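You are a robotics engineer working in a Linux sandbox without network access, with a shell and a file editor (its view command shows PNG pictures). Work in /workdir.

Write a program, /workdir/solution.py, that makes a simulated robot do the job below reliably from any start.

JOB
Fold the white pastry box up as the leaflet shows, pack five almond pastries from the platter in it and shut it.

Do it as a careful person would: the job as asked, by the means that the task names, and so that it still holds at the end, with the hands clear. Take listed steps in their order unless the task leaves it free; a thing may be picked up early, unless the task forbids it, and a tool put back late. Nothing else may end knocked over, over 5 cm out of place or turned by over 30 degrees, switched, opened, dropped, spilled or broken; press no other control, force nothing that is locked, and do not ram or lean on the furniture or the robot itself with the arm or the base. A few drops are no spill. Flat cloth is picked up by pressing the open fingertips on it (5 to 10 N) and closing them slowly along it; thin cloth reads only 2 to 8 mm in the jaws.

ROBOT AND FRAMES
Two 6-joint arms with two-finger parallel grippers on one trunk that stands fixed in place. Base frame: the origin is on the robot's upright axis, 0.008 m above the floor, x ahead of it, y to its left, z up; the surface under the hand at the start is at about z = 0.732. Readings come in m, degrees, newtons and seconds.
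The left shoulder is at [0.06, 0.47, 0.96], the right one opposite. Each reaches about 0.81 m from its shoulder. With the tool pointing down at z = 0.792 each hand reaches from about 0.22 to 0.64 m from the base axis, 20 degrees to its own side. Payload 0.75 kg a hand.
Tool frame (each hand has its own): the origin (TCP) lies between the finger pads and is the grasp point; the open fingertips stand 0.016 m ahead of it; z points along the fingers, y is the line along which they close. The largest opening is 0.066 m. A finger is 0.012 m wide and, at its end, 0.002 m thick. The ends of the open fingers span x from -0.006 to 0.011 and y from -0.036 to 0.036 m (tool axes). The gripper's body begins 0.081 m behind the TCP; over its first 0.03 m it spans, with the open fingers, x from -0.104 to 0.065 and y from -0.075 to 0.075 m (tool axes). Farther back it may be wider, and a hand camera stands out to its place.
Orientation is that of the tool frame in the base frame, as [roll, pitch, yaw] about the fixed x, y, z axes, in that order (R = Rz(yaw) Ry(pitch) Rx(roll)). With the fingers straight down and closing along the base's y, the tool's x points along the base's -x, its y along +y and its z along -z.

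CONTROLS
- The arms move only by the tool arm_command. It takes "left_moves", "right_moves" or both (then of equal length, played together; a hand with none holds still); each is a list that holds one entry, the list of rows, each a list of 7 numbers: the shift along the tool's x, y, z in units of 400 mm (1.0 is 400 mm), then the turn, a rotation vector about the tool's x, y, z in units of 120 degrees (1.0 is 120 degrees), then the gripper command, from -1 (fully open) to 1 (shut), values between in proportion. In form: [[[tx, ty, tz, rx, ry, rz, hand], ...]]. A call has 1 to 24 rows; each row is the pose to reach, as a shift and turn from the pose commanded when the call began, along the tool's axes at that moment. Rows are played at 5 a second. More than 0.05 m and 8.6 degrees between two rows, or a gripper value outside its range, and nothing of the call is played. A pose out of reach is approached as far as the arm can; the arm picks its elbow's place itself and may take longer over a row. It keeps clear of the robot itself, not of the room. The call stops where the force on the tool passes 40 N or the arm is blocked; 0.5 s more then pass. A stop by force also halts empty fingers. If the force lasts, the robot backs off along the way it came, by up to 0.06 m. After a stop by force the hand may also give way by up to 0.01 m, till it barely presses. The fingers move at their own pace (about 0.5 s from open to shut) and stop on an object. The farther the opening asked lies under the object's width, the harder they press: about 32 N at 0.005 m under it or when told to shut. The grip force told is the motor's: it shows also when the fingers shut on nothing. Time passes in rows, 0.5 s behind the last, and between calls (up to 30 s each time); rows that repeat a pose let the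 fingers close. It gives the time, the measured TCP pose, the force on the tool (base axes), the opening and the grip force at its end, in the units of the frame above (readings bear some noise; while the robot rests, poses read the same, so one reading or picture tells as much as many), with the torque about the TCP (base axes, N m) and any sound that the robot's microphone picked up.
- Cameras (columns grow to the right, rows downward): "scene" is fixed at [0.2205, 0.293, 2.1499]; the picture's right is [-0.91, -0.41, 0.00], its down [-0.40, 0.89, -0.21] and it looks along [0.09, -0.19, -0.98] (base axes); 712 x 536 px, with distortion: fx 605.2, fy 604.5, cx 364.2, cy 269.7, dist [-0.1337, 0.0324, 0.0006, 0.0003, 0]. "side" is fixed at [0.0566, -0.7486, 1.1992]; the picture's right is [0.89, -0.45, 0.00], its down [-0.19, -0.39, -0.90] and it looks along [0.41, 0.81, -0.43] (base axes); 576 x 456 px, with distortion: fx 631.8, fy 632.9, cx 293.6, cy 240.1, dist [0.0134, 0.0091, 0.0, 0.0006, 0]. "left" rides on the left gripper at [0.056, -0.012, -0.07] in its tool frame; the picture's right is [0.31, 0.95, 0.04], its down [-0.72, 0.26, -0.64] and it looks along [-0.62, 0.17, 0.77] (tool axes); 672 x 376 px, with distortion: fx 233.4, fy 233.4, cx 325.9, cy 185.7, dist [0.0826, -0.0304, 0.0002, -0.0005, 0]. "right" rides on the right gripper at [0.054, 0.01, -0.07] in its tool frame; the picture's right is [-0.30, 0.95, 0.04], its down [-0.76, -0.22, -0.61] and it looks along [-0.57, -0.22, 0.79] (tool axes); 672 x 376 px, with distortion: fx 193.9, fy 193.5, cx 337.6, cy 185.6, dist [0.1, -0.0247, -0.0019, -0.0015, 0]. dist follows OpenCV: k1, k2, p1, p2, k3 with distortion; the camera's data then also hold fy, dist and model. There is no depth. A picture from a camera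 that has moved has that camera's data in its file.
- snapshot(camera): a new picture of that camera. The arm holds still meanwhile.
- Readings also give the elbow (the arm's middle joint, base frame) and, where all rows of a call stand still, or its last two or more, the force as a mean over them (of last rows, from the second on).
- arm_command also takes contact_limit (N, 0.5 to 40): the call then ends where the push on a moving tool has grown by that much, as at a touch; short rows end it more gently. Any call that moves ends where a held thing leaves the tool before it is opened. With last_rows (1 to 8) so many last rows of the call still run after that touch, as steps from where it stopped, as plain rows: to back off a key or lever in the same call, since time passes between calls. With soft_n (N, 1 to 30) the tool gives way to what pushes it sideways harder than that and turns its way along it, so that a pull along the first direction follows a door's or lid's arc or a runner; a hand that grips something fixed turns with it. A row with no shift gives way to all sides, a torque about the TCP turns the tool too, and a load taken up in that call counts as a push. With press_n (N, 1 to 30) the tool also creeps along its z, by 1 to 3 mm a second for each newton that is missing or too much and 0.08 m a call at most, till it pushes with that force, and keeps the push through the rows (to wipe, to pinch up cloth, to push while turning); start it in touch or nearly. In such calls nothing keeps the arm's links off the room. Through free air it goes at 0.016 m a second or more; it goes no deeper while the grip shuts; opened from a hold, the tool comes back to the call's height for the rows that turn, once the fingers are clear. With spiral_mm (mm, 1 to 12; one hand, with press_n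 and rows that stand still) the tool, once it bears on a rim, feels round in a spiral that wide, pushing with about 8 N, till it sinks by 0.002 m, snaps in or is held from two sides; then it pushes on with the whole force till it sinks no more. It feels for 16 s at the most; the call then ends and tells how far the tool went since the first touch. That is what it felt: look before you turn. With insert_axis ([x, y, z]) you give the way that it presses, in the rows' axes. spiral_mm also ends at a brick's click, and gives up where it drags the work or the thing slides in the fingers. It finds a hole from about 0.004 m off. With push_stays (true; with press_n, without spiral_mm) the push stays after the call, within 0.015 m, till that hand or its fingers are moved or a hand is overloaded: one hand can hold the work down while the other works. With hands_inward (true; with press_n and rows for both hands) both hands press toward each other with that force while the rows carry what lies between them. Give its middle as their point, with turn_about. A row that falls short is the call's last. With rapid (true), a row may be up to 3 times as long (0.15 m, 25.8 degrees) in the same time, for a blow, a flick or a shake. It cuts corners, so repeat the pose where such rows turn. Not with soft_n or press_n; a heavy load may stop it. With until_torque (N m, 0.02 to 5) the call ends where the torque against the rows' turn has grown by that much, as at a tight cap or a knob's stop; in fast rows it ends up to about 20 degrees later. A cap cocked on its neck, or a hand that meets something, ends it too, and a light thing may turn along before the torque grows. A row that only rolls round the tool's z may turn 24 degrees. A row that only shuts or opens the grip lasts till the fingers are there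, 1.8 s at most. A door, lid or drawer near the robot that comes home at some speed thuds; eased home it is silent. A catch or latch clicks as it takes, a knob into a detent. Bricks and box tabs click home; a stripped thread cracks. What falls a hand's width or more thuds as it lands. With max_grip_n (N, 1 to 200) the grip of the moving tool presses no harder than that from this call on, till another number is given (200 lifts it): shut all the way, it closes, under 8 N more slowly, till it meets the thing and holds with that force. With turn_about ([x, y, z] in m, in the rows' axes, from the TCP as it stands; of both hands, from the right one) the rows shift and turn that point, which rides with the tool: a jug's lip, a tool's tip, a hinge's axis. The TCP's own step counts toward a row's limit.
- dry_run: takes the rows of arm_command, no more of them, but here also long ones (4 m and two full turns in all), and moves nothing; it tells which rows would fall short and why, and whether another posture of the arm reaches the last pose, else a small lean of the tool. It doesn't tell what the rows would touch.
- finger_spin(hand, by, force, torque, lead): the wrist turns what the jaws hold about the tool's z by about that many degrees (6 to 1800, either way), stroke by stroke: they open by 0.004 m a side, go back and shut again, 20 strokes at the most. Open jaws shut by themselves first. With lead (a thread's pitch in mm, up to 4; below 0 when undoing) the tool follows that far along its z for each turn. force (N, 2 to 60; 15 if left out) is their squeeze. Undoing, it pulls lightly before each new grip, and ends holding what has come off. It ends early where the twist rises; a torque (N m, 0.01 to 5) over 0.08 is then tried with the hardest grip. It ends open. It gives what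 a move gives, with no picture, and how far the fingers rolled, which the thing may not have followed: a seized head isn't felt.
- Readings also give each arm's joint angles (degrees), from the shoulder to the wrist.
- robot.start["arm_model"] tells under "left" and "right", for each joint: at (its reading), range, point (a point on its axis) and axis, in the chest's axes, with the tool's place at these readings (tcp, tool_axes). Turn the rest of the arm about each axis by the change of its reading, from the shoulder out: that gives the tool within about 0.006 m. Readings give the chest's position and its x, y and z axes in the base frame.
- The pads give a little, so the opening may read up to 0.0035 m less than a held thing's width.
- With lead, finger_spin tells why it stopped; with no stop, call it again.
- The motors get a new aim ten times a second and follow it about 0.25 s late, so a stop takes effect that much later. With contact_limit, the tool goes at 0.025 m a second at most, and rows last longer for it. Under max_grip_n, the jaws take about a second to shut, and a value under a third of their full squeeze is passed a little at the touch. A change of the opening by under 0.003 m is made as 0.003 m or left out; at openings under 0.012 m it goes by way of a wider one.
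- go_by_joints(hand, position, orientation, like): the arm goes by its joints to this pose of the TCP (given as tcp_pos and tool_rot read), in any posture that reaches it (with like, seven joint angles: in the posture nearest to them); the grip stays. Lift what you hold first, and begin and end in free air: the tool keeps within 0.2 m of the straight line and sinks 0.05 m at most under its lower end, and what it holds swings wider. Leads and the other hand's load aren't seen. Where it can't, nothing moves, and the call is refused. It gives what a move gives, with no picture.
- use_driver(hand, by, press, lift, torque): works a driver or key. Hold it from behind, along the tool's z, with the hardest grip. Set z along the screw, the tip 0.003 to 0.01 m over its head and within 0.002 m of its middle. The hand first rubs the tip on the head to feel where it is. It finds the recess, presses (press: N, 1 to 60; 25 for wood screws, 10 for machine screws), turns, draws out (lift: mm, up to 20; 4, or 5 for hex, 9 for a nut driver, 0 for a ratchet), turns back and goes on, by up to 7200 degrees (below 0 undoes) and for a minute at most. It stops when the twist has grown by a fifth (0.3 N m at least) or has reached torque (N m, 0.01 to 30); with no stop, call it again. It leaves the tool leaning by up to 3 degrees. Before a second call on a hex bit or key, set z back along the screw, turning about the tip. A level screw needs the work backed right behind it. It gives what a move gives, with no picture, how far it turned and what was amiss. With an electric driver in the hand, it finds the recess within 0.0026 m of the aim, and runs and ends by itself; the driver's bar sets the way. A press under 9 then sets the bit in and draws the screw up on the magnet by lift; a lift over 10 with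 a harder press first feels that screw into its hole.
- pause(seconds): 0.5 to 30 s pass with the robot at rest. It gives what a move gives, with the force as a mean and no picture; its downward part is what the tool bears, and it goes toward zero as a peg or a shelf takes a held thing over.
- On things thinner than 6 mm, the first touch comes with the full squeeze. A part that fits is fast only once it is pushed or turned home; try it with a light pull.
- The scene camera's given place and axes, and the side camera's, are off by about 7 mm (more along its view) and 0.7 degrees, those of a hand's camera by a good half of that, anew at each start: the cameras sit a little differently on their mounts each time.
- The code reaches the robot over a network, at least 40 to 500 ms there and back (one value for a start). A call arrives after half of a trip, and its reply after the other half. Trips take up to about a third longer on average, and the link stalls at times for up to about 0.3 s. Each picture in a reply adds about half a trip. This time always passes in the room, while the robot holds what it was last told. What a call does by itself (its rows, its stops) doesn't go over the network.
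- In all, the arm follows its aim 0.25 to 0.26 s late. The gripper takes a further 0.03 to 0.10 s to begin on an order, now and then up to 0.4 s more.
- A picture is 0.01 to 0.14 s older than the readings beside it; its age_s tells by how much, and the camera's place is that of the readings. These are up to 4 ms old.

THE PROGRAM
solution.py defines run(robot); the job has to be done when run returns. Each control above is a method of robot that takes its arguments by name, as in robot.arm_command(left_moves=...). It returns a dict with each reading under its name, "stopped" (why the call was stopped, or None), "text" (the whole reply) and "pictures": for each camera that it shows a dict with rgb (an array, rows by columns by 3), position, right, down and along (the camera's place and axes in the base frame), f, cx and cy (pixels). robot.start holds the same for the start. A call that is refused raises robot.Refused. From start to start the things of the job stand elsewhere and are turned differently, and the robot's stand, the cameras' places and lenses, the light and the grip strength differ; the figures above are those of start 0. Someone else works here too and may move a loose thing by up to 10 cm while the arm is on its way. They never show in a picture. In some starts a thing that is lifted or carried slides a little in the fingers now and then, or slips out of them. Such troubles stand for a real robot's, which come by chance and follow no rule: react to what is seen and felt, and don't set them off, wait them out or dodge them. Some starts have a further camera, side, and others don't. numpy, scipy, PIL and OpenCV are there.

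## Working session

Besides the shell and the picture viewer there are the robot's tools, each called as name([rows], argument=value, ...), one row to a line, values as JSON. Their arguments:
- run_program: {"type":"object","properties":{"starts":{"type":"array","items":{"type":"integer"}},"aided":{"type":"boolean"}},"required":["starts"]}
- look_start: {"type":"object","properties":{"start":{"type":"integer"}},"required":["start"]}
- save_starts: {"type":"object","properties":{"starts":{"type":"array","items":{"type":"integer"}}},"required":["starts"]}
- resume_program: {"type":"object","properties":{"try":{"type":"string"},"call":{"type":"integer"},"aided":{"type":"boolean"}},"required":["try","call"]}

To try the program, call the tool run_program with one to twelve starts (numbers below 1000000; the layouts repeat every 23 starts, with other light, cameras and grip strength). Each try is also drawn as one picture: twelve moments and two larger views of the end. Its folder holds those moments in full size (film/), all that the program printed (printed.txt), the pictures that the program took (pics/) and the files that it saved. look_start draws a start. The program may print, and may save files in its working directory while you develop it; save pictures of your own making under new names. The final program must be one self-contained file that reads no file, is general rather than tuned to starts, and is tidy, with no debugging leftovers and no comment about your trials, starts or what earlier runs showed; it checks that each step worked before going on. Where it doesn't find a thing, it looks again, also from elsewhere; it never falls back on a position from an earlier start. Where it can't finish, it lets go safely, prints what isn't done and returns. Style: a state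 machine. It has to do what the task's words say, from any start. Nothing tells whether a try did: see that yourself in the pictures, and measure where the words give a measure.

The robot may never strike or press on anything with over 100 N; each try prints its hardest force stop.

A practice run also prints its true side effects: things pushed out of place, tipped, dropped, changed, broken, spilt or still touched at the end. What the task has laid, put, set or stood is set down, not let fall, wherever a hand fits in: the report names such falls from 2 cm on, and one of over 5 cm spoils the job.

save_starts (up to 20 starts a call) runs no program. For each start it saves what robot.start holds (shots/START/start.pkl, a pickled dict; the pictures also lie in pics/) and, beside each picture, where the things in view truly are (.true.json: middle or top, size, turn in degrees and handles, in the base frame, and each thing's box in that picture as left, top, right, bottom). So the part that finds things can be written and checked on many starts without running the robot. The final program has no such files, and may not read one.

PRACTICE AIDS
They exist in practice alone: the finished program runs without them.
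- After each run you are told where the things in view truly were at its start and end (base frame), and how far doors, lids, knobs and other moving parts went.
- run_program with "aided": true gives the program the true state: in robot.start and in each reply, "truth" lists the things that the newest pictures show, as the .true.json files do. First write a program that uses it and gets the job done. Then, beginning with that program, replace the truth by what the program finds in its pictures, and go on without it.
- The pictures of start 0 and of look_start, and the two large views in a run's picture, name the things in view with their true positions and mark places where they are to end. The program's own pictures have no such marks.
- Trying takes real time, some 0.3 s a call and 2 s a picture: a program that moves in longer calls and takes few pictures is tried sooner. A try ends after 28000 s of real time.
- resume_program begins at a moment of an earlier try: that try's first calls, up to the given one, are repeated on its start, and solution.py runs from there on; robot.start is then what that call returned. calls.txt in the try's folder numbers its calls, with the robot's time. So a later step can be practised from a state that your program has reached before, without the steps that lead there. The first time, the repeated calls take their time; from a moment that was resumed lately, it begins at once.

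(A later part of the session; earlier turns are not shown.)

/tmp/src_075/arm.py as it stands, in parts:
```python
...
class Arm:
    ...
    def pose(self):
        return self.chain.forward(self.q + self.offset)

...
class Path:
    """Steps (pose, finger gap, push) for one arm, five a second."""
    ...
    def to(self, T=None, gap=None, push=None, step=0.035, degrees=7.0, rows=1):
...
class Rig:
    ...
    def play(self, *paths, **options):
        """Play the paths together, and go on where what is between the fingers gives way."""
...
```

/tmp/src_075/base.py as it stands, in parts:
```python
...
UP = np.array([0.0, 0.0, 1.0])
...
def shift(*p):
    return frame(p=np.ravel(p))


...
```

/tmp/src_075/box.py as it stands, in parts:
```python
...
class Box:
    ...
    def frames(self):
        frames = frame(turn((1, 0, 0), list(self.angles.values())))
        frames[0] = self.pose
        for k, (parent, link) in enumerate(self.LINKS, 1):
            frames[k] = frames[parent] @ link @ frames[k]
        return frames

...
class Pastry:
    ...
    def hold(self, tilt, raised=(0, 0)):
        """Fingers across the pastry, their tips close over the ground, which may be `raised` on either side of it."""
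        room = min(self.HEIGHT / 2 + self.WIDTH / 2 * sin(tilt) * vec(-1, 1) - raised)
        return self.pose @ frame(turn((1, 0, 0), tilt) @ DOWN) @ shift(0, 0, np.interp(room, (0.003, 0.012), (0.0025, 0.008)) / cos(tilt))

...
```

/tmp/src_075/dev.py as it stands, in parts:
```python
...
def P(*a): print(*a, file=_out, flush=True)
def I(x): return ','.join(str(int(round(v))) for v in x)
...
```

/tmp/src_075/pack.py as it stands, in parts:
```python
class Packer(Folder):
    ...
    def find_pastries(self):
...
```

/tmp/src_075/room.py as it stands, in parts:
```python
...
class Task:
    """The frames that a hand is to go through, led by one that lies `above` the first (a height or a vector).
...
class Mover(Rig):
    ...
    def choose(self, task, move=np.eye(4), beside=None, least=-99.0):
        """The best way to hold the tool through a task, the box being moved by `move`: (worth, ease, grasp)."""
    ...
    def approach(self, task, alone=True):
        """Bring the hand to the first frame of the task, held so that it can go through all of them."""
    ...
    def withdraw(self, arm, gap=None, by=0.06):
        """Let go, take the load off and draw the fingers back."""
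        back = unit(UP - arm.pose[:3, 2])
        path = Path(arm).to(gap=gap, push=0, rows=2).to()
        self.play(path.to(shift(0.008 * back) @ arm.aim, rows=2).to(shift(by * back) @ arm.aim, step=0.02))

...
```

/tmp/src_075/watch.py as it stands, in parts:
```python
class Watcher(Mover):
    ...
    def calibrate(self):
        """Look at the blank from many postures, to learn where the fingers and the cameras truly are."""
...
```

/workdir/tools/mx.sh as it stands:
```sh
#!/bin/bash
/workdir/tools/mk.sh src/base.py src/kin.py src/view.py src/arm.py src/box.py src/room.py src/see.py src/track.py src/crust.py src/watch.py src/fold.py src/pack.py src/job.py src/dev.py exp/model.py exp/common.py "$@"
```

run_program(starts=[135,91,92], aided=true)

```text
start 135: the program ran to its end; ended at 487 s after 223 calls; force stops 0; side effects: pillow broken; pillow broken; pillow broken; pillow broken; picture: runs/077_start135/film.png
truly, at the start (base frame, m): white pastry box middle [0.322, 0.291, 0.751], turned -157.0 degrees; almond pastry middle [0.56, -0.183, 0.766], turned -86.0 degrees; white pastry box inside top [0.323, 0.289, 0.753], turned -157.0 degrees; almond pastry middle [0.676, -0.175, 0.766], turned -102.0 degrees; almond pastry middle [0.485, -0.204, 0.766], turned -91.0 degrees; almond pastry middle [0.61, -0.199, 0.766], turned 93.0 degrees; almond pastry middle [0.422, -0.214, 0.766], turned -78.0 degrees; white pastry box back wall middle [0.367, 0.184, 0.751], turned to -0.0 degrees (shut 90.0, open 0.0); white pastry box lid middle [0.41, 0.081, 0.751], turned to 0.0 degrees (shut 90.0, open 0.0); white pastry box right back ear middle [0.242, 0.131, 0.751], turned to 0.0 degrees (shut 90.0, open 0.0); white pastry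 box right lid wing middle [0.295, 0.029, 0.751], turned to 0.0 degrees (shut 90.0, open 0.0); white pastry box right side middle [0.197, 0.238, 0.751], turned to 0.0 degrees (shut 90.0, open 0.0); white pastry box lid flap middle [0.452, -0.017, 0.751], turned to 0.0 degrees (shut 90.0, open 0.0); white pastry box left lid wing middle [0.528, 0.128, 0.751], turned to 0.0 degrees (shut 90.0, open 0.0); white pastry box left back ear middle [0.492, 0.237, 0.751], turned to 0.0 degrees (shut 90.0, open 0.0); white pastry box left side middle [0.447, 0.344, 0.751], turned to 0.0 degrees (shut 90.0, open 0.0)
truly, at the end (base frame, m): white pastry box middle [0.322, 0.291, 0.751], turned -157.0 degrees; almond pastry middle [0.56, -0.184, 0.766], turned -86.0 degrees; white pastry box inside top [0.323, 0.289, 0.753], turned -157.0 degrees; almond pastry middle [0.681, -0.174, 0.766], turned -101.0 degrees; almond pastry middle [0.483, -0.206, 0.766], turned -92.0 degrees; almond pastry middle [0.609, -0.198, 0.766], turned 94.0 degrees; almond pastry middle [0.422, -0.214, 0.766], turned -78.0 degrees; platter middle [0.555, -0.198, 0.755], turned 106.0 degrees; white pastry box lid flap middle [0.452, -0.017, 0.751], turned to 0.0 degrees (shut 90.0, open 0.0); white pastry box left lid wing middle [0.528, 0.128, 0.751], turned to 0.0 degrees (shut 90.0, open 0.0); white pastry box lid middle [0.41, 0.081, 0.751], turned to 0.0 degrees (shut 90.0, open 0.0); white pastry box right lid wing middle [0.295, 0.029, 0.751], turned to 0.0 degrees (shut 90.0, open 0.0); white pastry box inner wall middle [0.255, 0.449, 0.751], turned to -0.0 degrees (shut 90.0, open 0.0)
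truly, parts that move: white pastry box back wall turns from 90 (shut) to 0 (open) degrees: -0 at the start, -0 to -0 on the way, -0 at the end; white pastry box lid turns from 90 (shut) to 0 (open) degrees: 0 at the start, 0 to 0 on the way, 0 at the end; white pastry box right back ear turns from 90 (shut) to 0 (open) degrees: 0 at the start, 0 to 0 on the way, 0 at the end; white pastry box right lid wing turns from 90 (shut) to 0 (open) degrees: 0 at the start, 0 to 0 on the way, 0 at the end; white pastry box right side turns from 90 (shut) to 0 (open) degrees: 0 at the start, 0 to 0 on the way, 0 at the end; white pastry box lid flap turns from 90 (shut) to 0 (open) degrees: 0 at the start, 0 to 0 on the way, 0 at the end; white pastry box left lid wing turns from 90 (shut) to 0 (open) degrees: 0 at the start, 0 to 0 on the way, 0 at the end; white pastry box left back ear turns from 90 (shut) to 0 (open) degrees: 0 at the start, 0 to 0 on the way, 0 at the end

start 91: the program ran to its end; ended at 473 s after 225 calls; force stops 0; side effects: none; picture: runs/077_start91/film.png
truly, at the start (base frame, m): white pastry box middle [0.423, 0.257, 0.745], turned 0.0 degrees; almond pastry middle [0.478, -0.097, 0.761], turned -77.0 degrees; white pastry box inside top [0.423, 0.259, 0.747], turned 0.0 degrees; almond pastry middle [0.405, -0.11, 0.761], turned -40.0 degrees; almond pastry middle [0.604, -0.071, 0.761], turned -92.0 degrees; almond pastry middle [0.537, -0.07, 0.761], turned -76.0 degrees; almond pastry middle [0.332, -0.133, 0.761], turned 109.0 degrees; platter middle [0.478, -0.1, 0.749], turned 105.0 degrees; white pastry box inner wall middle [0.423, 0.086, 0.745], turned to -0.0 degrees (shut 90.0, open 0.0); white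 pastry box left front ear middle [0.287, 0.14, 0.745], turned to -0.0 degrees (shut 90.0, open 0.0); white pastry box left side middle [0.287, 0.258, 0.745], turned to 0.0 degrees (shut 90.0, open 0.0); white pastry box front wall middle [0.423, 0.141, 0.745], turned to -0.0 degrees (shut 90.0, open 0.0); white pastry box wall top middle [0.423, 0.113, 0.745], turned to -0.0 degrees (shut 90.0, open 0.0); white pastry box left back ear middle [0.288, 0.373, 0.745], turned to 0.0 degrees (shut 90.0, open 0.0); white pastry box back wall middle [0.424, 0.373, 0.745], turned to -0.0 degrees (shut 90.0, open 0.0); white pastry box right front ear middle [0.559, 0.139, 0.745], turned to -0.0 degrees (shut 90.0, open 0.0)
truly, at the end (base frame, m): white pastry box middle [0.423, 0.257, 0.745], turned 0.0 degrees; almond pastry middle [0.466, -0.099, 0.761], turned -78.0 degrees; white pastry box inside top [0.423, 0.259, 0.747], turned 0.0 degrees; almond pastry middle [0.393, -0.111, 0.761], turned -39.0 degrees; almond pastry middle [0.608, -0.07, 0.761], turned -84.0 degrees; almond pastry middle [0.53, -0.072, 0.761], turned -75.0 degrees; almond pastry middle [0.319, -0.136, 0.761], turned 108.0 degrees; platter middle [0.463, -0.102, 0.749], turned 105.0 degrees; white pastry box right front ear middle [0.559, 0.139, 0.745], turned to -0.0 degrees (shut 90.0, open 0.0); white pastry box inner wall middle [0.423, 0.086, 0.745], turned to -0.0 degrees (shut 90.0, open 0.0); white pastry box wall top middle [0.423, 0.113, 0.745], turned to -0.0 degrees (shut 90.0, open 0.0); white pastry box front wall middle [0.423, 0.141, 0.745], turned to -0.0 degrees (shut 90.0, open 0.0); white pastry box right side middle [0.56, 0.257, 0.745], turned to 0.0 degrees (shut 90.0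, open 0.0); leaflet middle [0.737, 0.269, 0.877], turned -82.0 degrees; white pastry box left front ear middle [0.287, 0.14, 0.745], turned to -0.0 degrees (shut 90.0, open 0.0); white pastry box lid flap middle [0.424, 0.591, 0.745], turned to 0.0 degrees (shut 90.0, open 0.0)
truly, parts that move: white pastry box inner wall turns from 90 (shut) to 0 (open) degrees: -0 at the start, -0 to -0 on the way, -0 at the end; white pastry box left front ear turns from 90 (shut) to 0 (open) degrees: -0 at the start, -0 to -0 on the way, -0 at the end; white pastry box left side turns from 90 (shut) to 0 (open) degrees: 0 at the start, 0 to 0 on the way, 0 at the end; white pastry box front wall turns from 90 (shut) to 0 (open) degrees: -0 at the start, -0 to -0 on the way, -0 at the end; white pastry box wall top turns from 90 (shut) to 0 (open) degrees: -0 at the start, -0 to -0 on the way, -0 at the end; white pastry box left back ear turns from 90 (shut) to 0 (open) degrees: 0 at the start, 0 to 0 on the way, 0 at the end; white pastry box back wall turns from 90 (shut) to 0 (open) degrees: -0 at the start, -0 to -0 on the way, -0 at the end; white pastry box right front ear turns from 90 (shut) to 0 (open) degrees: -0 at the start, -0 to -0 on the way, -0 at the end

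start 92: the program ran to its end; ended at 479 s after 224 calls; force stops 0; side effects: pillow broken; pillow broken; picture: runs/077_start92/film.png
truly, at the start (base frame, m): white pastry box middle [0.383, 0.141, 0.733], turned 4.0 degrees; almond pastry middle [0.38, -0.292, 0.748], turned 89.0 degrees; white pastry box inside top [0.383, 0.143, 0.735], turned 4.0 degrees; almond pastry middle [0.617, -0.201, 0.748], turned -63.0 degrees; almond pastry middle [0.546, -0.241, 0.748], turned -82.0 degrees; almond pastry middle [0.492, -0.282, 0.748], turned -80.0 degrees; almond pastry middle [0.43, -0.302, 0.748], turned -100.0 degrees; platter middle [0.496, -0.267, 0.736], turned 110.0 degrees; white pastry box front wall middle [0.391, 0.025, 0.733], turned to -0.0 degrees (shut 90.0, open 0.0); white pastry box wall top middle [0.392, -0.003, 0.733], turned to -0.0 degrees (shut 90.0, open 0.0); white pastry box left side middle [0.247, 0.132, 0.733], turned to 0.0 degrees (shut 90.0, open 0.0); white pastry box left front ear middle [0.255, 0.015, 0.733], turned to -0.0 degrees (shut 90.0, open 0.0); white pastry box inner wall middle [0.394, -0.03, 0.733], turned to -0.0 degrees (shut 90.0, open 0.0); white pastry box back wall middle [0.375, 0.257, 0.733], turned to -0.0 degrees (shut 90.0, open 0.0); white pastry box right side middle [0.519, 0.15, 0.733], turned to 0.0 degrees (shut 90.0, open 0.0); white pastry box left back ear middle [0.24, 0.248, 0.733], turned to 0.0 degrees (shut 90.0, open 0.0)
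truly, at the end (base frame, m): white pastry box middle [0.383, 0.141, 0.733], turned 4.0 degrees; almond pastry middle [0.379, -0.292, 0.748], turned 89.0 degrees; white pastry box inside top [0.383, 0.143, 0.735], turned 4.0 degrees; almond pastry middle [0.618, -0.196, 0.748], turned -62.0 degrees; almond pastry middle [0.545, -0.24, 0.748], turned -83.0 degrees; almond pastry middle [0.492, -0.28, 0.748], turned -81.0 degrees; almond pastry middle [0.429, -0.302, 0.748], turned -100.0 degrees; platter middle [0.496, -0.267, 0.736], turned 110.0 degrees; white pastry box right front ear middle [0.526, 0.033, 0.733], turned to -0.0 degrees (shut 90.0, open 0.0); white pastry box inner wall middle [0.394, -0.03, 0.733], turned to -0.0 degrees (shut 90.0, open 0.0); white pastry box wall top middle [0.392, -0.003, 0.733], turned to -0.0 degrees (shut 90.0, open 0.0); white pastry box front wall middle [0.391, 0.025, 0.733], turned to -0.0 degrees (shut 90.0, open 0.0); white pastry box right side middle [0.519, 0.15, 0.733], turned to 0.0 degrees (shut 90.0, open 0.0); white pastry box left front ear middle [0.255, 0.015, 0.733], turned to -0.0 degrees (shut 90.0, open 0.0)
truly, parts that move: white pastry box front wall turns from 90 (shut) to 0 (open) degrees: -0 at the start, -0 to -0 on the way, -0 at the end; white pastry box wall top turns from 90 (shut) to 0 (open) degrees: -0 at the start, -0 to -0 on the way, -0 at the end; white pastry box left side turns from 90 (shut) to 0 (open) degrees: 0 at the start, 0 to 0 on the way, 0 at the end; white pastry box left front ear turns from 90 (shut) to 0 (open) degrees: -0 at the start, -0 to -0 on the way, -0 at the end; white pastry box inner wall turns from 90 (shut) to 0 (open) degrees: -0 at the start, -0 to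 -0 on the way, -0 at the end; white pastry box back wall turns from 90 (shut) to 0 (open) degrees: -0 at the start, -0 to -0 on the way, -0 at the end; white pastry box right side turns from 90 (shut) to 0 (open) degrees: 0 at the start, 0 to 0 on the way, 0 at the end; white pastry box left back ear turns from 90 (shut) to 0 (open) degrees: 0 at the start, 0 to 0 on the way, 0 at the end
```

```bash
cd /workdir && tail -n 9 runs/077_*/out.txt | cut -c1-170
```

```text
==> runs/077_start135/out.txt <==
calib error [ 0.2 -1.1 -1.3 -1.1]
 82 pastries 0 41,519 -145,566 104,504 -35,528 -76,562
4 200 27.5/3.6 28.6/2.7 26.2/4.5 27.3/2.9 26.0/5.1 26.0/4.3 27.5/3.2 24.9/5.4 24.4/5.1 24.6/4.0 24.9/3.9 24.0/4.3 open 0,1
4 4 27.7/3.3 26.0/4.0 24.4/5.0 24.2/5.5 24.6/3.4 25.3/3.2 23.5/5.0 23.1/5.0 23.1/4.8 24.4/3.6 24.4/3.2 24.2/3.4 open -1,1
2.5 2.5 28.4/3.3 30.1/1.3 29.0/2.2 26.0/3.5 24.0/3.9 23.8/3.6 22.9/4.6 21.6/4.6 21.1/4.8 21.3/4.8 20.9/4.7 21.3/4.2 open -1,1
1.5 1.5 28.8/3.2 30.6/1.6 26.0/3.2 30.8/1.4 30.4/1.8 30.8/1.0 30.4/1.2 29.0/2.1 30.4/0.7 27.9/2.8 28.6/2.3 28.6/2.9 open 0,0
2.5 200 29.9/2.7 28.8/3.4 25.7/3.3 24.2/1.7 22.4/7.3 25.5/2.1 25.5/1.9 23.1/4.5 23.8/4.1 23.1/4.0 22.9/4.7 22.4/5.1 open 0,0

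==> runs/077_start91/out.txt <==
calib error [-0.2  3.7 -0.6  0.3]
 84 pastries 0 -91,-390 -19,-366 55,-353 114,-328 181,-328
4 200 28.6/2.8 26.2/5.3 27.5/3.2 25.8/6.1 25.8/4.7 25.2/5.2 25.3/4.3 25.8/4.4 25.5/4.7 25.3/5.2 25.2/5.3 25.7/3.9 open -1,0
4 4 26.9/5.0 27.0/4.8 26.5/5.4 27.4/4.5 26.9/4.8 27.0/5.0 27.4/3.8 26.9/4.6 27.2/5.1 27.9/3.5 26.9/4.4 28.1/3.1 open -1,0
2.5 2.5 31.3/0.9 26.0/2.8 29.6/1.8 27.9/3.9 28.2/2.8 28.4/2.9 27.9/3.6 29.6/1.8 28.1/2.9 28.2/2.3 29.6/2.0 27.2/4.3 open -1,1
1.5 1.5 30.3/2.4 31.8/1.6 32.1/1.4 32.5/1.8 32.1/1.7 32.1/1.0 32.5/1.0 30.4/2.2 30.4/2.8 32.0/1.8 32.1/1.5 27.9/3.8 open -1,0
2.5 200 30.9/2.4 27.5/3.3 30.1/2.5 29.2/3.5 27.9/4.9 27.5/4.2 28.2/3.9 29.9/2.4 30.4/1.5 28.2/3.8 28.2/4.4 29.1/3.0 open -1,0

==> runs/077_start92/out.txt <==
calib error [ 0.2  3.3  2.1 -0.8]
 84 pastries 0 18,-445 81,-428 -32,-432 137,-391 211,-355
4 200 27.4/3.2 26.8/3.0 26.1/4.2 25.0/4.8 25.0/4.7 24.7/5.0 24.5/4.5 23.8/5.1 23.2/6.1 23.4/4.5 24.3/3.0 23.0/5.1 open -1,0
4 4 25.0/5.6 25.9/4.5 25.6/4.1 24.7/5.3 24.5/4.5 25.0/3.2 24.3/4.9 24.5/4.7 23.6/5.5 23.8/4.2 23.2/5.3 23.6/4.5 open -1,1
2.5 2.5 27.0/3.9 26.1/4.5 27.2/3.1 26.6/3.4 28.4/1.4 28.4/1.6 26.6/3.8 25.7/5.1 26.8/2.9 26.5/3.8 25.9/4.4 26.5/3.7 open -1,0
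1.5 1.5 29.9/0.6 27.7/2.7 26.1/3.9 25.9/3.7 27.2/2.5 28.4/1.8 25.9/4.2 27.2/2.6 28.4/1.6 29.0/1.0 28.4/1.8 28.3/1.9 open 0,1
2.5 200 26.1/3.8 29.2/1.7 26.6/4.7 26.1/3.1 29.2/1.4 29.2/1.6 29.2/1.4 26.8/4.2 25.9/4.6 26.6/4.4 29.3/1.9 26.8/4.0 open 0,1
```

```bash
cd /workdir && cat > exp/grip.py <<'EOF'
def main(x):
    x.calibrate(); x.find_pastries(); x.things.pop(); arm = x.right
    ps = sorted(x.pastries, key=lambda p: np.linalg.norm(p.pose[:3, 3] - arm.chain.shoulder))
    for p, (force, firm) in zip(ps, ((1, 1), (1.5, 3), (1, 3), (1, 2.5), (1, 3))):
        tasks = [Task(arm, [F], 0.05, 40, -0.05 * F[:3, 2]) for F in (p.hold(t, np.zeros(2)) for t in (0, 10, -10, 18, -18))]
        task = max(tasks, key=lambda t: min(.5, x.choose(t)[1])); pick = task.frames[1]
        if x.choose(task)[1] < .2: continue
        x.play(x.approach(task, alone=False).to(pick, step=.012).to(), max_grip_n=200); R = []
        for k in range(10):
            x.play(Path(arm).to(gap=0).to(rows=7), max_grip_n=force); a = arm.gap
            x.play(Path(arm).to(rows=2).to(shift(.025 * UP) @ pick, step=.015).to(rows=3), max_grip_n=firm); R.append((a * 1000, arm.gap * 1000, arm.grip))
            x.play(Path(arm).to(pick, step=.01).to())
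            x.play(Path(arm).to(gap=.044 + .0007 * k).to(rows=3))
        P(force, firm, *[f'{a:.1f}>{g:.1f}/{f:.0f}' for a, g, f in R]); x.withdraw(arm)
EOF
tools/mx.sh exp/grip.py
```

```text
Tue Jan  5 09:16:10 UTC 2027
```

run_program(starts=[135,92,112], aided=true)

```text
start 135: the program ran to its end; ended at 635 s after 304 calls; force stops 0; side effects: pillow broken; picture: runs/078_start135/film.png
truly, at the start (base frame, m): white pastry box middle [0.322, 0.291, 0.751], turned -157.0 degrees; almond pastry middle [0.56, -0.183, 0.766], turned -86.0 degrees; white pastry box inside top [0.323, 0.289, 0.753], turned -157.0 degrees; almond pastry middle [0.676, -0.175, 0.766], turned -102.0 degrees; almond pastry middle [0.485, -0.204, 0.766], turned -91.0 degrees; almond pastry middle [0.61, -0.199, 0.766], turned 93.0 degrees; almond pastry middle [0.422, -0.214, 0.766], turned -78.0 degrees; white pastry box back wall middle [0.367, 0.184, 0.751], turned to -0.0 degrees (shut 90.0, open 0.0); white pastry box lid middle [0.41, 0.081, 0.751], turned to 0.0 degrees (shut 90.0, open 0.0); white pastry box right back ear middle [0.242, 0.131, 0.751], turned to 0.0 degrees (shut 90.0, open 0.0); white pastry box right lid wing middle [0.295, 0.029, 0.751], turned to 0.0 degrees (shut 90.0, open 0.0); white pastry box right side middle [0.197, 0.238, 0.751], turned to 0.0 degrees (shut 90.0, open 0.0); white pastry box lid flap middle [0.452, -0.017, 0.751], turned to 0.0 degrees (shut 90.0, open 0.0); white pastry box left lid wing middle [0.528, 0.128, 0.751], turned to 0.0 degrees (shut 90.0, open 0.0); white pastry box left back ear middle [0.492, 0.237, 0.751], turned to 0.0 degrees (shut 90.0, open 0.0); white pastry box left side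 middle [0.447, 0.344, 0.751], turned to 0.0 degrees (shut 90.0, open 0.0)
truly, at the end (base frame, m): white pastry box middle [0.322, 0.291, 0.751], turned -157.0 degrees; almond pastry middle [0.569, -0.203, 0.766], turned 88.0 degrees; white pastry box inside top [0.323, 0.289, 0.753], turned -157.0 degrees; almond pastry middle [0.641, -0.167, 0.766], turned -103.0 degrees; almond pastry middle [0.485, -0.207, 0.766], turned -92.0 degrees; almond pastry middle [0.539, -0.184, 0.766], turned -92.0 degrees; almond pastry middle [0.423, -0.214, 0.766], turned -80.0 degrees; platter middle [0.555, -0.198, 0.755], turned 106.0 degrees; white pastry box lid flap middle [0.452, -0.017, 0.751], turned to 0.0 degrees (shut 90.0, open 0.0); white pastry box left lid wing middle [0.528, 0.128, 0.751], turned to 0.0 degrees (shut 90.0, open 0.0); white pastry box lid middle [0.41, 0.081, 0.751], turned to 0.0 degrees (shut 90.0, open 0.0); white pastry box inner wall middle [0.255, 0.449, 0.751], turned to -0.0 degrees (shut 90.0, open 0.0); white pastry box right lid wing middle [0.295, 0.029, 0.751], turned to 0.0 degrees (shut 90.0, open 0.0)
truly, parts that move: white pastry box back wall turns from 90 (shut) to 0 (open) degrees: -0 at the start, -0 to -0 on the way, -0 at the end; white pastry box lid turns from 90 (shut) to 0 (open) degrees: 0 at the start, 0 to 0 on the way, 0 at the end; white pastry box right back ear turns from 90 (shut) to 0 (open) degrees: 0 at the start, 0 to 0 on the way, 0 at the end; white pastry box right lid wing turns from 90 (shut) to 0 (open) degrees: 0 at the start, 0 to 0 on the way, 0 at the end; white pastry box right side turns from 90 (shut) to 0 (open) degrees: 0 at the start, 0 to 0 on the way, 0 at the end; white pastry box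 lid flap turns from 90 (shut) to 0 (open) degrees: 0 at the start, 0 to 0 on the way, 0 at the end; white pastry box left lid wing turns from 90 (shut) to 0 (open) degrees: 0 at the start, 0 to 0 on the way, 0 at the end; white pastry box left back ear turns from 90 (shut) to 0 (open) degrees: 0 at the start, 0 to 0 on the way, 0 at the end

start 92: the program ran to its end; ended at 630 s after 304 calls; force stops 0; side effects: pillow broken; pillow broken; picture: runs/078_start92/film.png
truly, at the start (base frame, m): white pastry box middle [0.383, 0.141, 0.733], turned 4.0 degrees; almond pastry middle [0.38, -0.292, 0.748], turned 89.0 degrees; white pastry box inside top [0.383, 0.143, 0.735], turned 4.0 degrees; almond pastry middle [0.617, -0.201, 0.748], turned -63.0 degrees; almond pastry middle [0.546, -0.241, 0.748], turned -82.0 degrees; almond pastry middle [0.492, -0.282, 0.748], turned -80.0 degrees; almond pastry middle [0.43, -0.302, 0.748], turned -100.0 degrees; platter middle [0.496, -0.267, 0.736], turned 110.0 degrees; white pastry box front wall middle [0.391, 0.025, 0.733], turned to -0.0 degrees (shut 90.0, open 0.0); white pastry box wall top middle [0.392, -0.003, 0.733], turned to -0.0 degrees (shut 90.0, open 0.0); white pastry box left side middle [0.247, 0.132, 0.733], turned to 0.0 degrees (shut 90.0, open 0.0); white pastry box left front ear middle [0.255, 0.015, 0.733], turned to -0.0 degrees (shut 90.0, open 0.0); white pastry box inner wall middle [0.394, -0.03, 0.733], turned to -0.0 degrees (shut 90.0, open 0.0); white pastry box back wall middle [0.375, 0.257, 0.733], turned to -0.0 degrees (shut 90.0, open 0.0); white pastry box right side middle [0.519, 0.15, 0.733], turned to 0.0 degrees (shut 90.0, open 0.0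); white pastry box left back ear middle [0.24, 0.248, 0.733], turned to 0.0 degrees (shut 90.0, open 0.0)
truly, at the end (base frame, m): white pastry box middle [0.383, 0.141, 0.733], turned 4.0 degrees; almond pastry middle [0.585, -0.217, 0.748], turned -61.0 degrees; white pastry box inside top [0.383, 0.143, 0.735], turned 4.0 degrees; almond pastry middle [0.543, -0.239, 0.748], turned -82.0 degrees; almond pastry middle [0.492, -0.277, 0.748], turned -80.0 degrees; almond pastry middle [0.43, -0.304, 0.748], turned -100.0 degrees; almond pastry middle [0.38, -0.291, 0.748], turned 89.0 degrees; platter middle [0.496, -0.267, 0.736], turned 110.0 degrees; white pastry box right front ear middle [0.526, 0.033, 0.733], turned to -0.0 degrees (shut 90.0, open 0.0); white pastry box inner wall middle [0.394, -0.03, 0.733], turned to -0.0 degrees (shut 90.0, open 0.0); white pastry box wall top middle [0.392, -0.003, 0.733], turned to -0.0 degrees (shut 90.0, open 0.0); white pastry box front wall middle [0.391, 0.025, 0.733], turned to -0.0 degrees (shut 90.0, open 0.0); white pastry box right side middle [0.519, 0.15, 0.733], turned to 0.0 degrees (shut 90.0, open 0.0); white pastry box left front ear middle [0.255, 0.015, 0.733], turned to -0.0 degrees (shut 90.0, open 0.0)
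truly, parts that move: white pastry box front wall turns from 90 (shut) to 0 (open) degrees: -0 at the start, -0 to -0 on the way, -0 at the end; white pastry box wall top turns from 90 (shut) to 0 (open) degrees: -0 at the start, -0 to -0 on the way, -0 at the end; white pastry box left side turns from 90 (shut) to 0 (open) degrees: 0 at the start, 0 to 0 on the way, 0 at the end; white pastry box left front ear turns from 90 (shut) to 0 (open) degrees: -0 at the start, -0 to -0 on the way, -0 at the end; white pastry box inner wall turns from 90 (shut) to 0 (open) degrees: -0 at the start, -0 to -0 on the way, -0 at the end; white pastry box back wall turns from 90 (shut) to 0 (open) degrees: -0 at the start, -0 to -0 on the way, -0 at the end; white pastry box right side turns from 90 (shut) to 0 (open) degrees: 0 at the start, 0 to 0 on the way, 0 at the end; white pastry box left back ear turns from 90 (shut) to 0 (open) degrees: 0 at the start, 0 to 0 on the way, 0 at the end

start 112: the program ran to its end; ended at 677 s after 304 calls; force stops 0; side effects: none; picture: runs/078_start112/film.png
truly, at the start (base frame, m): white pastry box middle [0.322, 0.291, 0.751], turned -157.0 degrees; almond pastry middle [0.56, -0.183, 0.766], turned -86.0 degrees; white pastry box inside top [0.323, 0.289, 0.753], turned -157.0 degrees; almond pastry middle [0.676, -0.175, 0.766], turned -102.0 degrees; almond pastry middle [0.485, -0.204, 0.766], turned -91.0 degrees; almond pastry middle [0.61, -0.199, 0.766], turned 93.0 degrees; almond pastry middle [0.422, -0.214, 0.766], turned -78.0 degrees; white pastry box right lid wing middle [0.295, 0.029, 0.751], turned to 0.0 degrees (shut 90.0, open 0.0); white pastry box right back ear middle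 [0.242, 0.131, 0.751], turned to 0.0 degrees (shut 90.0, open 0.0); white pastry box lid middle [0.41, 0.081, 0.751], turned to 0.0 degrees (shut 90.0, open 0.0); white pastry box back wall middle [0.367, 0.184, 0.751], turned to -0.0 degrees (shut 90.0, open 0.0); white pastry box lid flap middle [0.452, -0.017, 0.751], turned to 0.0 degrees (shut 90.0, open 0.0); white pastry box right side middle [0.197, 0.238, 0.751], turned to 0.0 degrees (shut 90.0, open 0.0); platter middle [0.555, -0.198, 0.755], turned 106.0 degrees; white pastry box left lid wing middle [0.528, 0.128, 0.751], turned to 0.0 degrees (shut 90.0, open 0.0); white pastry box left back ear middle [0.492, 0.237, 0.751], turned to 0.0 degrees (shut 90.0, open 0.0)
truly, at the end (base frame, m): white pastry box middle [0.322, 0.291, 0.751], turned -157.0 degrees; almond pastry middle [0.636, -0.169, 0.766], turned -98.0 degrees; white pastry box inside top [0.323, 0.289, 0.753], turned -157.0 degrees; almond pastry middle [0.597, -0.201, 0.766], turned 86.0 degrees; almond pastry middle [0.484, -0.206, 0.766], turned -91.0 degrees; almond pastry middle [0.421, -0.215, 0.766], turned -78.0 degrees; almond pastry middle [0.559, -0.182, 0.766], turned -87.0 degrees; platter middle [0.555, -0.198, 0.755], turned 106.0 degrees; white pastry box lid flap middle [0.452, -0.017, 0.751], turned to 0.0 degrees (shut 90.0, open 0.0); white pastry box left lid wing middle [0.528, 0.128, 0.751], turned to 0.0 degrees (shut 90.0, open 0.0); white pastry box lid middle [0.41, 0.081, 0.751], turned to 0.0 degrees (shut 90.0, open 0.0); white pastry box right lid wing middle [0.295, 0.029, 0.751], turned to 0.0 degrees (shut 90.0, open 0.0); white pastry box inner wall middle [0.255, 0.449, 0.751], turned to -0.0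 degrees (shut 90.0, open 0.0)
truly, parts that move: white pastry box right lid wing turns from 90 (shut) to 0 (open) degrees: 0 at the start, 0 to 0 on the way, 0 at the end; white pastry box right back ear turns from 90 (shut) to 0 (open) degrees: 0 at the start, 0 to 0 on the way, 0 at the end; white pastry box lid turns from 90 (shut) to 0 (open) degrees: 0 at the start, 0 to 0 on the way, 0 at the end; white pastry box back wall turns from 90 (shut) to 0 (open) degrees: -0 at the start, -0 to -0 on the way, -0 at the end; white pastry box lid flap turns from 90 (shut) to 0 (open) degrees: 0 at the start, 0 to 0 on the way, 0 at the end; white pastry box right side turns from 90 (shut) to 0 (open) degrees: 0 at the start, 0 to 0 on the way, 0 at the end; white pastry box left lid wing turns from 90 (shut) to 0 (open) degrees: 0 at the start, 0 to 0 on the way, 0 at the end; white pastry box left back ear turns from 90 (shut) to 0 (open) degrees: 0 at the start, 0 to 0 on the way, 0 at the end
```

```bash
cd /workdir && tail -n 9 runs/078_*/out.txt | cut -c1-170
```

```text
==> runs/078_start112/out.txt <==
calib error [ 0.1 -0.5 -0.9 -1.2]
 83 pastries 0 105,504 43,518 -34,529 -144,564 -75,561
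1 1 31.6>31.6/2 29.1>29.5/2 31.9>31.9/1 29.5>29.5/3 31.3>31.3/1 31.9>31.9/1 32.2>32.2/1 28.8>29.5/2 30.4>30.4/2 31.9>31.9/1
1.5 3 31.3>30.4/2 29.8>29.8/2 29.5>29.5/3 31.0>30.4/2 29.5>29.5/2 31.0>30.4/2 29.5>29.5/3 30.7>30.7/1 29.5>29.5/3 31.0>30.4/2
1 3 29.5>29.5/2 29.5>29.5/3 31.9>29.1/2 30.1>30.1/2 29.5>29.5/2 31.9>29.1/2 31.6>30.7/2 31.0>30.7/1 31.3>30.7/2 29.5>29.5/2
1 2.5 29.8>29.5/3 30.1>30.1/2 32.5>29.1/3 29.8>29.8/2 31.3>29.1/3 31.6>29.8/2 29.1>29.5/3 29.5>29.8/3 31.3>30.7/2 30.7>30.7/2
   ! 273 stopped in row 7 (right hand): the held thing left the tool; the commanded pose is now the measured one
1 3 31.3>31.6/3 32.9>30.7/2 33.2>12.4/0 0.0>0.0/17 0.0>0.0/12 0.0>0.0/6 0.0>0.0/0 0.0>0.0/0 0.0>0.0/11 0.0>0.0/6

==> runs/078_start135/out.txt <==
calib error [ 0.2 -1.2 -1.3 -1.3]
 82 pastries 0 41,519 -146,566 104,504 -35,528 -75,562
1 1 31.2>31.2/1 26.8>27.1/4 29.7>29.7/1 30.1>30.1/1 30.6>30.6/1 30.8>30.8/0 26.6>26.8/3 30.1>30.1/0 25.3>26.4/4 30.1>30.1/1
1.5 3 27.7>27.7/4 28.8>28.6/2 28.8>28.6/3 27.5>27.5/3 27.7>27.7/3 25.7>26.2/4 28.2>27.9/2 26.6>26.6/3 27.5>27.5/2 27.5>27.5/2
1 3 33.0>25.1/2 27.3>27.3/2 28.6>25.3/4 27.3>27.3/2 28.6>24.4/4 27.7>24.2/5 26.0>26.0/3 25.7>25.7/2 27.3>23.8/4 25.5>25.5/2
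   ! 220 stopped in row 7 (right hand): the held thing left the tool; the commanded pose is now the measured one
1 2.5 33.0>13.9/0 0.0>0.0/2 0.0>0.0/0 0.2>0.2/0 0.0>0.0/17 0.0>0.0/9 0.0>0.0/7 0.0>0.0/6 0.0>0.0/0 0.0>0.0/12
   ! 268 stopped in row 6 (right hand): the held thing left the tool; the commanded pose is now the measured one
1 3 31.7>27.9/3 31.7>0.0/0 0.0>0.0/8 0.0>0.0/26 0.0>0.0/18 0.0>0.0/8 0.0>0.0/0 0.4>0.4/0 0.0>0.0/26 0.0>0.0/18

==> runs/078_start92/out.txt <==
calib error [ 0.2  3.2  2.1 -0.8]
 84 pastries 0 -31,-432 80,-428 18,-445 210,-356 137,-391
1 1 27.9>27.9/3 29.3>29.3/1 25.7>26.5/3 29.9>29.9/0 28.4>28.4/2 27.5>27.4/2 29.0>28.8/1 24.1>24.1/4 26.8>26.8/1 23.0>23.8/4
1.5 3 29.2>27.2/4 29.3>25.9/4 29.3>26.1/4 27.2>27.2/3 28.8>25.9/4 29.3>24.5/5 27.2>24.5/5 27.7>24.7/4 27.2>24.3/4 27.5>23.0/5
1 3 27.9>27.9/2 27.7>27.5/2 29.2>26.6/4 29.9>23.6/9 27.7>27.4/2 28.6>25.4/4 25.9>25.9/3 27.7>24.7/5 25.2>25.4/4 28.6>25.0/4
1 2.5 29.0>28.8/2 29.3>28.3/2 28.3>28.1/2 30.4>26.5/5 30.8>26.8/4 29.3>26.3/4 31.7>27.4/3 26.6>26.8/4 30.1>26.6/4 27.7>27.7/3
   ! 265 stopped in row 7 (right hand): the held thing left the tool; the commanded pose is now the measured one
1 3 32.0>12.8/0 0.0>0.0/11 0.0>0.0/5 0.0>0.0/26 0.0>0.0/17 0.0>0.0/14 0.0>0.0/2 0.0>0.0/26 0.0>0.0/27 0.0>0.0/12
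```

```bash
cd /workdir && cat > exp/grip.py <<'EOF'
def main(x):
    x.calibrate(); x.find_pastries(); x.things.pop(); arm = x.right
    ps = sorted(x.pastries, key=lambda p: np.linalg.norm(p.pose[:3, 3] - arm.chain.shoulder))
    for p, force in zip(ps, (200, 4, 6, 4, 6)):
        tasks = [Task(arm, [F], 0.05, 40, -0.05 * F[:3, 2]) for F in (p.hold(t, np.zeros(2)) for t in (0, 10, -10, 18, -18))]
        task = max(tasks, key=lambda t: min(.5, x.choose(t)[1])); pick = shift(.008 * abs(task.frames[1][2, 1]) * UP) @ task.frames[1]
        if x.choose(task)[1] < .2: continue
        x.play(x.approach(task, alone=False).to(pick, step=.012).to(), max_grip_n=200); R = []
        for k in range(9):
            x.play(Path(arm).to(gap=0.029).to(rows=7), max_grip_n=force); a = arm.gap; f = arm.grip
            if f < 1.8: x.play(Path(arm).to(gap=0.0258).to(rows=3))
            x.play(Path(arm).to(shift(.025 * UP) @ pick, step=.015).to(rows=3)); R.append((a * 1000, f, arm.gap * 1000, arm.grip))
            x.play(Path(arm).to(pick, step=.01).to())
            x.play(Path(arm).to(gap=.044 + .0007 * k).to(rows=3))
        P(force, I([57 * pick[2, 1]]), *[f'{a:.1f}/{b:.1f}>{g:.1f}/{f:.0f}' for a, b, g, f in R]); x.withdraw(arm)
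EOF
tools/mx.sh exp/grip.py
```

```text
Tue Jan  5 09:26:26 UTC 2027
```

run_program(starts=[135,92,15], aided=true)

```text
start 135: the program ran to its end; ended at 593 s after 334 calls; force stops 0; side effects: pillow broken; pillow broken; pillow broken; almond pastry was let fall 3 cm into its place; picture: runs/079_start135/film.png
truly, at the start (base frame, m): white pastry box middle [0.322, 0.291, 0.751], turned -157.0 degrees; almond pastry middle [0.56, -0.183, 0.766], turned -86.0 degrees; white pastry box inside top [0.323, 0.289, 0.753], turned -157.0 degrees; almond pastry middle [0.676, -0.175, 0.766], turned -102.0 degrees; almond pastry middle [0.485, -0.204, 0.766], turned -91.0 degrees; almond pastry middle [0.61, -0.199, 0.766], turned 93.0 degrees; almond pastry middle [0.422, -0.214, 0.766], turned -78.0 degrees; white pastry box back wall middle [0.367, 0.184, 0.751], turned to -0.0 degrees (shut 90.0, open 0.0); white pastry box lid middle [0.41, 0.081, 0.751], turned to 0.0 degrees (shut 90.0, open 0.0); white pastry box right back ear middle [0.242, 0.131, 0.751], turned to 0.0 degrees (shut 90.0, open 0.0); white pastry box right lid wing middle [0.295, 0.029, 0.751], turned to 0.0 degrees (shut 90.0, open 0.0); white pastry box right side middle [0.197, 0.238, 0.751], turned to 0.0 degrees (shut 90.0, open 0.0); white pastry box lid flap middle [0.452, -0.017, 0.751], turned to 0.0 degrees (shut 90.0, open 0.0); white pastry box left lid wing middle [0.528, 0.128, 0.751], turned to 0.0 degrees (shut 90.0, open 0.0); white pastry box left back ear middle [0.492, 0.237, 0.751], turned to 0.0 degrees (shut 90.0, open 0.0); white pastry box left side middle [0.447, 0.344, 0.751], turned to 0.0 degrees (shut 90.0, open 0.0)
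truly, at the end (base frame, m): white pastry box middle [0.322, 0.291, 0.751], turned -157.0 degrees; almond pastry middle [0.489, -0.221, 0.766], turned -91.0 degrees; white pastry box inside top [0.323, 0.289, 0.753], turned -157.0 degrees; almond pastry middle [0.566, -0.182, 0.766], turned -86.0 degrees; almond pastry middle [0.62, -0.197, 0.766], turned 94.0 degrees; almond pastry middle [0.683, -0.176, 0.766], turned -100.0 degrees; almond pastry middle [0.427, -0.213, 0.766], turned -80.0 degrees; platter middle [0.555, -0.198, 0.755], turned 106.0 degrees; white pastry box lid flap middle [0.452, -0.017, 0.751], turned to 0.0 degrees (shut 90.0, open 0.0); white pastry box left lid wing middle [0.528, 0.128, 0.751], turned to 0.0 degrees (shut 90.0, open 0.0); white pastry box lid middle [0.41, 0.081, 0.751], turned to 0.0 degrees (shut 90.0, open 0.0); white pastry box inner wall middle [0.255, 0.449, 0.751], turned to -0.0 degrees (shut 90.0, open 0.0); white pastry box right lid wing middle [0.295, 0.029, 0.751], turned to 0.0 degrees (shut 90.0, open 0.0)
truly, parts that move: white pastry box back wall turns from 90 (shut) to 0 (open) degrees: -0 at the start, -0 to -0 on the way, -0 at the end; white pastry box lid turns from 90 (shut) to 0 (open) degrees: 0 at the start, 0 to 0 on the way, 0 at the end; white pastry box right back ear turns from 90 (shut) to 0 (open) degrees: 0 at the start, 0 to 0 on the way, 0 at the end; white pastry box right lid wing turns from 90 (shut) to 0 (open) degrees: 0 at the start, 0 to 0 on the way, 0 at the end; white pastry box right side turns from 90 (shut) to 0 (open) degrees: 0 at the start, 0 to 0 on the way, 0 at the end; white pastry box lid flap turns from 90 (shut) to 0 (open) degrees: 0 at the start, 0 to 0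 on the way, 0 at the end; white pastry box left lid wing turns from 90 (shut) to 0 (open) degrees: 0 at the start, 0 to 0 on the way, 0 at the end; white pastry box left back ear turns from 90 (shut) to 0 (open) degrees: 0 at the start, 0 to 0 on the way, 0 at the end

start 92: the program ran to its end; ended at 590 s after 333 calls; force stops 0; side effects: pillow broken; pillow broken; pillow broken; picture: runs/079_start92/film.png
truly, at the start (base frame, m): white pastry box middle [0.383, 0.141, 0.733], turned 4.0 degrees; almond pastry middle [0.38, -0.292, 0.748], turned 89.0 degrees; white pastry box inside top [0.383, 0.143, 0.735], turned 4.0 degrees; almond pastry middle [0.617, -0.201, 0.748], turned -63.0 degrees; almond pastry middle [0.546, -0.241, 0.748], turned -82.0 degrees; almond pastry middle [0.492, -0.282, 0.748], turned -80.0 degrees; almond pastry middle [0.43, -0.302, 0.748], turned -100.0 degrees; platter middle [0.496, -0.267, 0.736], turned 110.0 degrees; white pastry box front wall middle [0.391, 0.025, 0.733], turned to -0.0 degrees (shut 90.0, open 0.0); white pastry box wall top middle [0.392, -0.003, 0.733], turned to -0.0 degrees (shut 90.0, open 0.0); white pastry box left side middle [0.247, 0.132, 0.733], turned to 0.0 degrees (shut 90.0, open 0.0); white pastry box left front ear middle [0.255, 0.015, 0.733], turned to -0.0 degrees (shut 90.0, open 0.0); white pastry box inner wall middle [0.394, -0.03, 0.733], turned to -0.0 degrees (shut 90.0, open 0.0); white pastry box back wall middle [0.375, 0.257, 0.733], turned to -0.0 degrees (shut 90.0, open 0.0); white pastry box right side middle [0.519, 0.15, 0.733], turned to 0.0 degrees (shut 90.0, open 0.0); white pastry box left back ear middle [0.24, 0.248, 0.733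], turned to 0.0 degrees (shut 90.0, open 0.0)
truly, at the end (base frame, m): white pastry box middle [0.383, 0.141, 0.733], turned 4.0 degrees; almond pastry middle [0.487, -0.281, 0.748], turned -79.0 degrees; white pastry box inside top [0.383, 0.143, 0.735], turned 4.0 degrees; almond pastry middle [0.511, -0.243, 0.747], turned -80.0 degrees; almond pastry middle [0.624, -0.197, 0.748], turned -61.0 degrees; almond pastry middle [0.435, -0.308, 0.746], turned -101.0 degrees; almond pastry middle [0.384, -0.286, 0.748], turned 89.0 degrees; platter middle [0.496, -0.267, 0.736], turned 110.0 degrees; white pastry box right front ear middle [0.526, 0.033, 0.733], turned to -0.0 degrees (shut 90.0, open 0.0); white pastry box inner wall middle [0.394, -0.03, 0.733], turned to -0.0 degrees (shut 90.0, open 0.0); white pastry box wall top middle [0.392, -0.003, 0.733], turned to -0.0 degrees (shut 90.0, open 0.0); white pastry box front wall middle [0.391, 0.025, 0.733], turned to -0.0 degrees (shut 90.0, open 0.0); white pastry box right side middle [0.519, 0.15, 0.733], turned to 0.0 degrees (shut 90.0, open 0.0); white pastry box left front ear middle [0.255, 0.015, 0.733], turned to -0.0 degrees (shut 90.0, open 0.0)
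truly, parts that move: white pastry box front wall turns from 90 (shut) to 0 (open) degrees: -0 at the start, -0 to -0 on the way, -0 at the end; white pastry box wall top turns from 90 (shut) to 0 (open) degrees: -0 at the start, -0 to -0 on the way, -0 at the end; white pastry box left side turns from 90 (shut) to 0 (open) degrees: 0 at the start, 0 to 0 on the way, 0 at the end; white pastry box left front ear turns from 90 (shut) to 0 (open) degrees: -0 at the start, -0 to -0 on the way, -0 at the end; white pastry box inner wall turns from 90 (shut) to 0 (open) degrees: -0 at the start, -0 to -0 on the way, -0 at the end; white pastry box back wall turns from 90 (shut) to 0 (open) degrees: -0 at the start, -0 to -0 on the way, -0 at the end; white pastry box right side turns from 90 (shut) to 0 (open) degrees: 0 at the start, 0 to 0 on the way, 0 at the end; white pastry box left back ear turns from 90 (shut) to 0 (open) degrees: 0 at the start, 0 to 0 on the way, 0 at the end

start 15: the program ran to its end; ended at 553 s after 328 calls; force stops 0; side effects: pillow broken; pillow broken; pillow broken; pillow broken; picture: runs/079_start15/film.png
truly, at the start (base frame, m): white pastry box middle [0.456, 0.142, 0.741], turned -11.0 degrees; almond pastry middle [0.567, -0.183, 0.755], turned 116.0 degrees; white pastry box inside top [0.456, 0.144, 0.742], turned -11.0 degrees; almond pastry middle [0.441, -0.192, 0.755], turned -89.0 degrees; almond pastry middle [0.499, -0.201, 0.755], turned 101.0 degrees; almond pastry middle [0.387, -0.221, 0.755], turned 89.0 degrees; almond pastry middle [0.329, -0.232, 0.755], turned 100.0 degrees; platter middle [0.444, -0.201, 0.744], turned -78.0 degrees; white pastry box left front ear middle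 [0.299, 0.053, 0.741], turned to -0.0 degrees (shut 90.0, open 0.0); white pastry box left side middle [0.322, 0.168, 0.741], turned to 0.0 degrees (shut 90.0, open 0.0); white pastry box inner wall middle [0.422, -0.026, 0.741], turned to -0.0 degrees (shut 90.0, open 0.0); white pastry box front wall middle [0.433, 0.028, 0.741], turned to -0.0 degrees (shut 90.0, open 0.0); white pastry box wall top middle [0.428, 0.0, 0.741], turned to -0.0 degrees (shut 90.0, open 0.0); white pastry box left back ear middle [0.345, 0.282, 0.741], turned to 0.0 degrees (shut 90.0, open 0.0); white pastry box right front ear middle [0.566, 0.0, 0.741], turned to -0.0 degrees (shut 90.0, open 0.0); white pastry box back wall middle [0.478, 0.256, 0.741], turned to -0.0 degrees (shut 90.0, open 0.0)
truly, at the end (base frame, m): white pastry box middle [0.456, 0.142, 0.741], turned -11.0 degrees; almond pastry middle [0.394, -0.214, 0.755], turned 90.0 degrees; white pastry box inside top [0.456, 0.144, 0.742], turned -11.0 degrees; almond pastry middle [0.507, -0.198, 0.755], turned 101.0 degrees; almond pastry middle [0.574, -0.182, 0.755], turned 115.0 degrees; almond pastry middle [0.333, -0.23, 0.755], turned 99.0 degrees; almond pastry middle [0.443, -0.192, 0.755], turned -89.0 degrees; platter middle [0.444, -0.201, 0.744], turned -78.0 degrees; white pastry box right front ear middle [0.566, 0.0, 0.741], turned to -0.0 degrees (shut 90.0, open 0.0); white pastry box inner wall middle [0.422, -0.026, 0.741], turned to -0.0 degrees (shut 90.0, open 0.0); white pastry box wall top middle [0.428, 0.0, 0.741], turned to -0.0 degrees (shut 90.0, open 0.0); white pastry box front wall middle [0.433, 0.028, 0.741], turned to -0.0 degrees (shut 90.0, open 0.0); white pastry box right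 side middle [0.589, 0.116, 0.741], turned to 0.0 degrees (shut 90.0, open 0.0); white pastry box left front ear middle [0.299, 0.053, 0.741], turned to -0.0 degrees (shut 90.0, open 0.0); leaflet middle [0.825, 0.093, 0.872], turned -81.0 degrees; white pastry box right back ear middle [0.611, 0.229, 0.741], turned to 0.0 degrees (shut 90.0, open 0.0)
truly, parts that move: white pastry box left front ear turns from 90 (shut) to 0 (open) degrees: -0 at the start, -0 to -0 on the way, -0 at the end; white pastry box left side turns from 90 (shut) to 0 (open) degrees: 0 at the start, 0 to 0 on the way, 0 at the end; white pastry box inner wall turns from 90 (shut) to 0 (open) degrees: -0 at the start, -0 to -0 on the way, -0 at the end; white pastry box front wall turns from 90 (shut) to 0 (open) degrees: -0 at the start, -0 to -0 on the way, -0 at the end; white pastry box wall top turns from 90 (shut) to 0 (open) degrees: -0 at the start, -0 to -0 on the way, -0 at the end; white pastry box left back ear turns from 90 (shut) to 0 (open) degrees: 0 at the start, 0 to 0 on the way, 0 at the end; white pastry box right front ear turns from 90 (shut) to 0 (open) degrees: -0 at the start, -0 to -0 on the way, -0 at the end; white pastry box back wall turns from 90 (shut) to 0 (open) degrees: -0 at the start, -0 to -0 on the way, -0 at the end
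```

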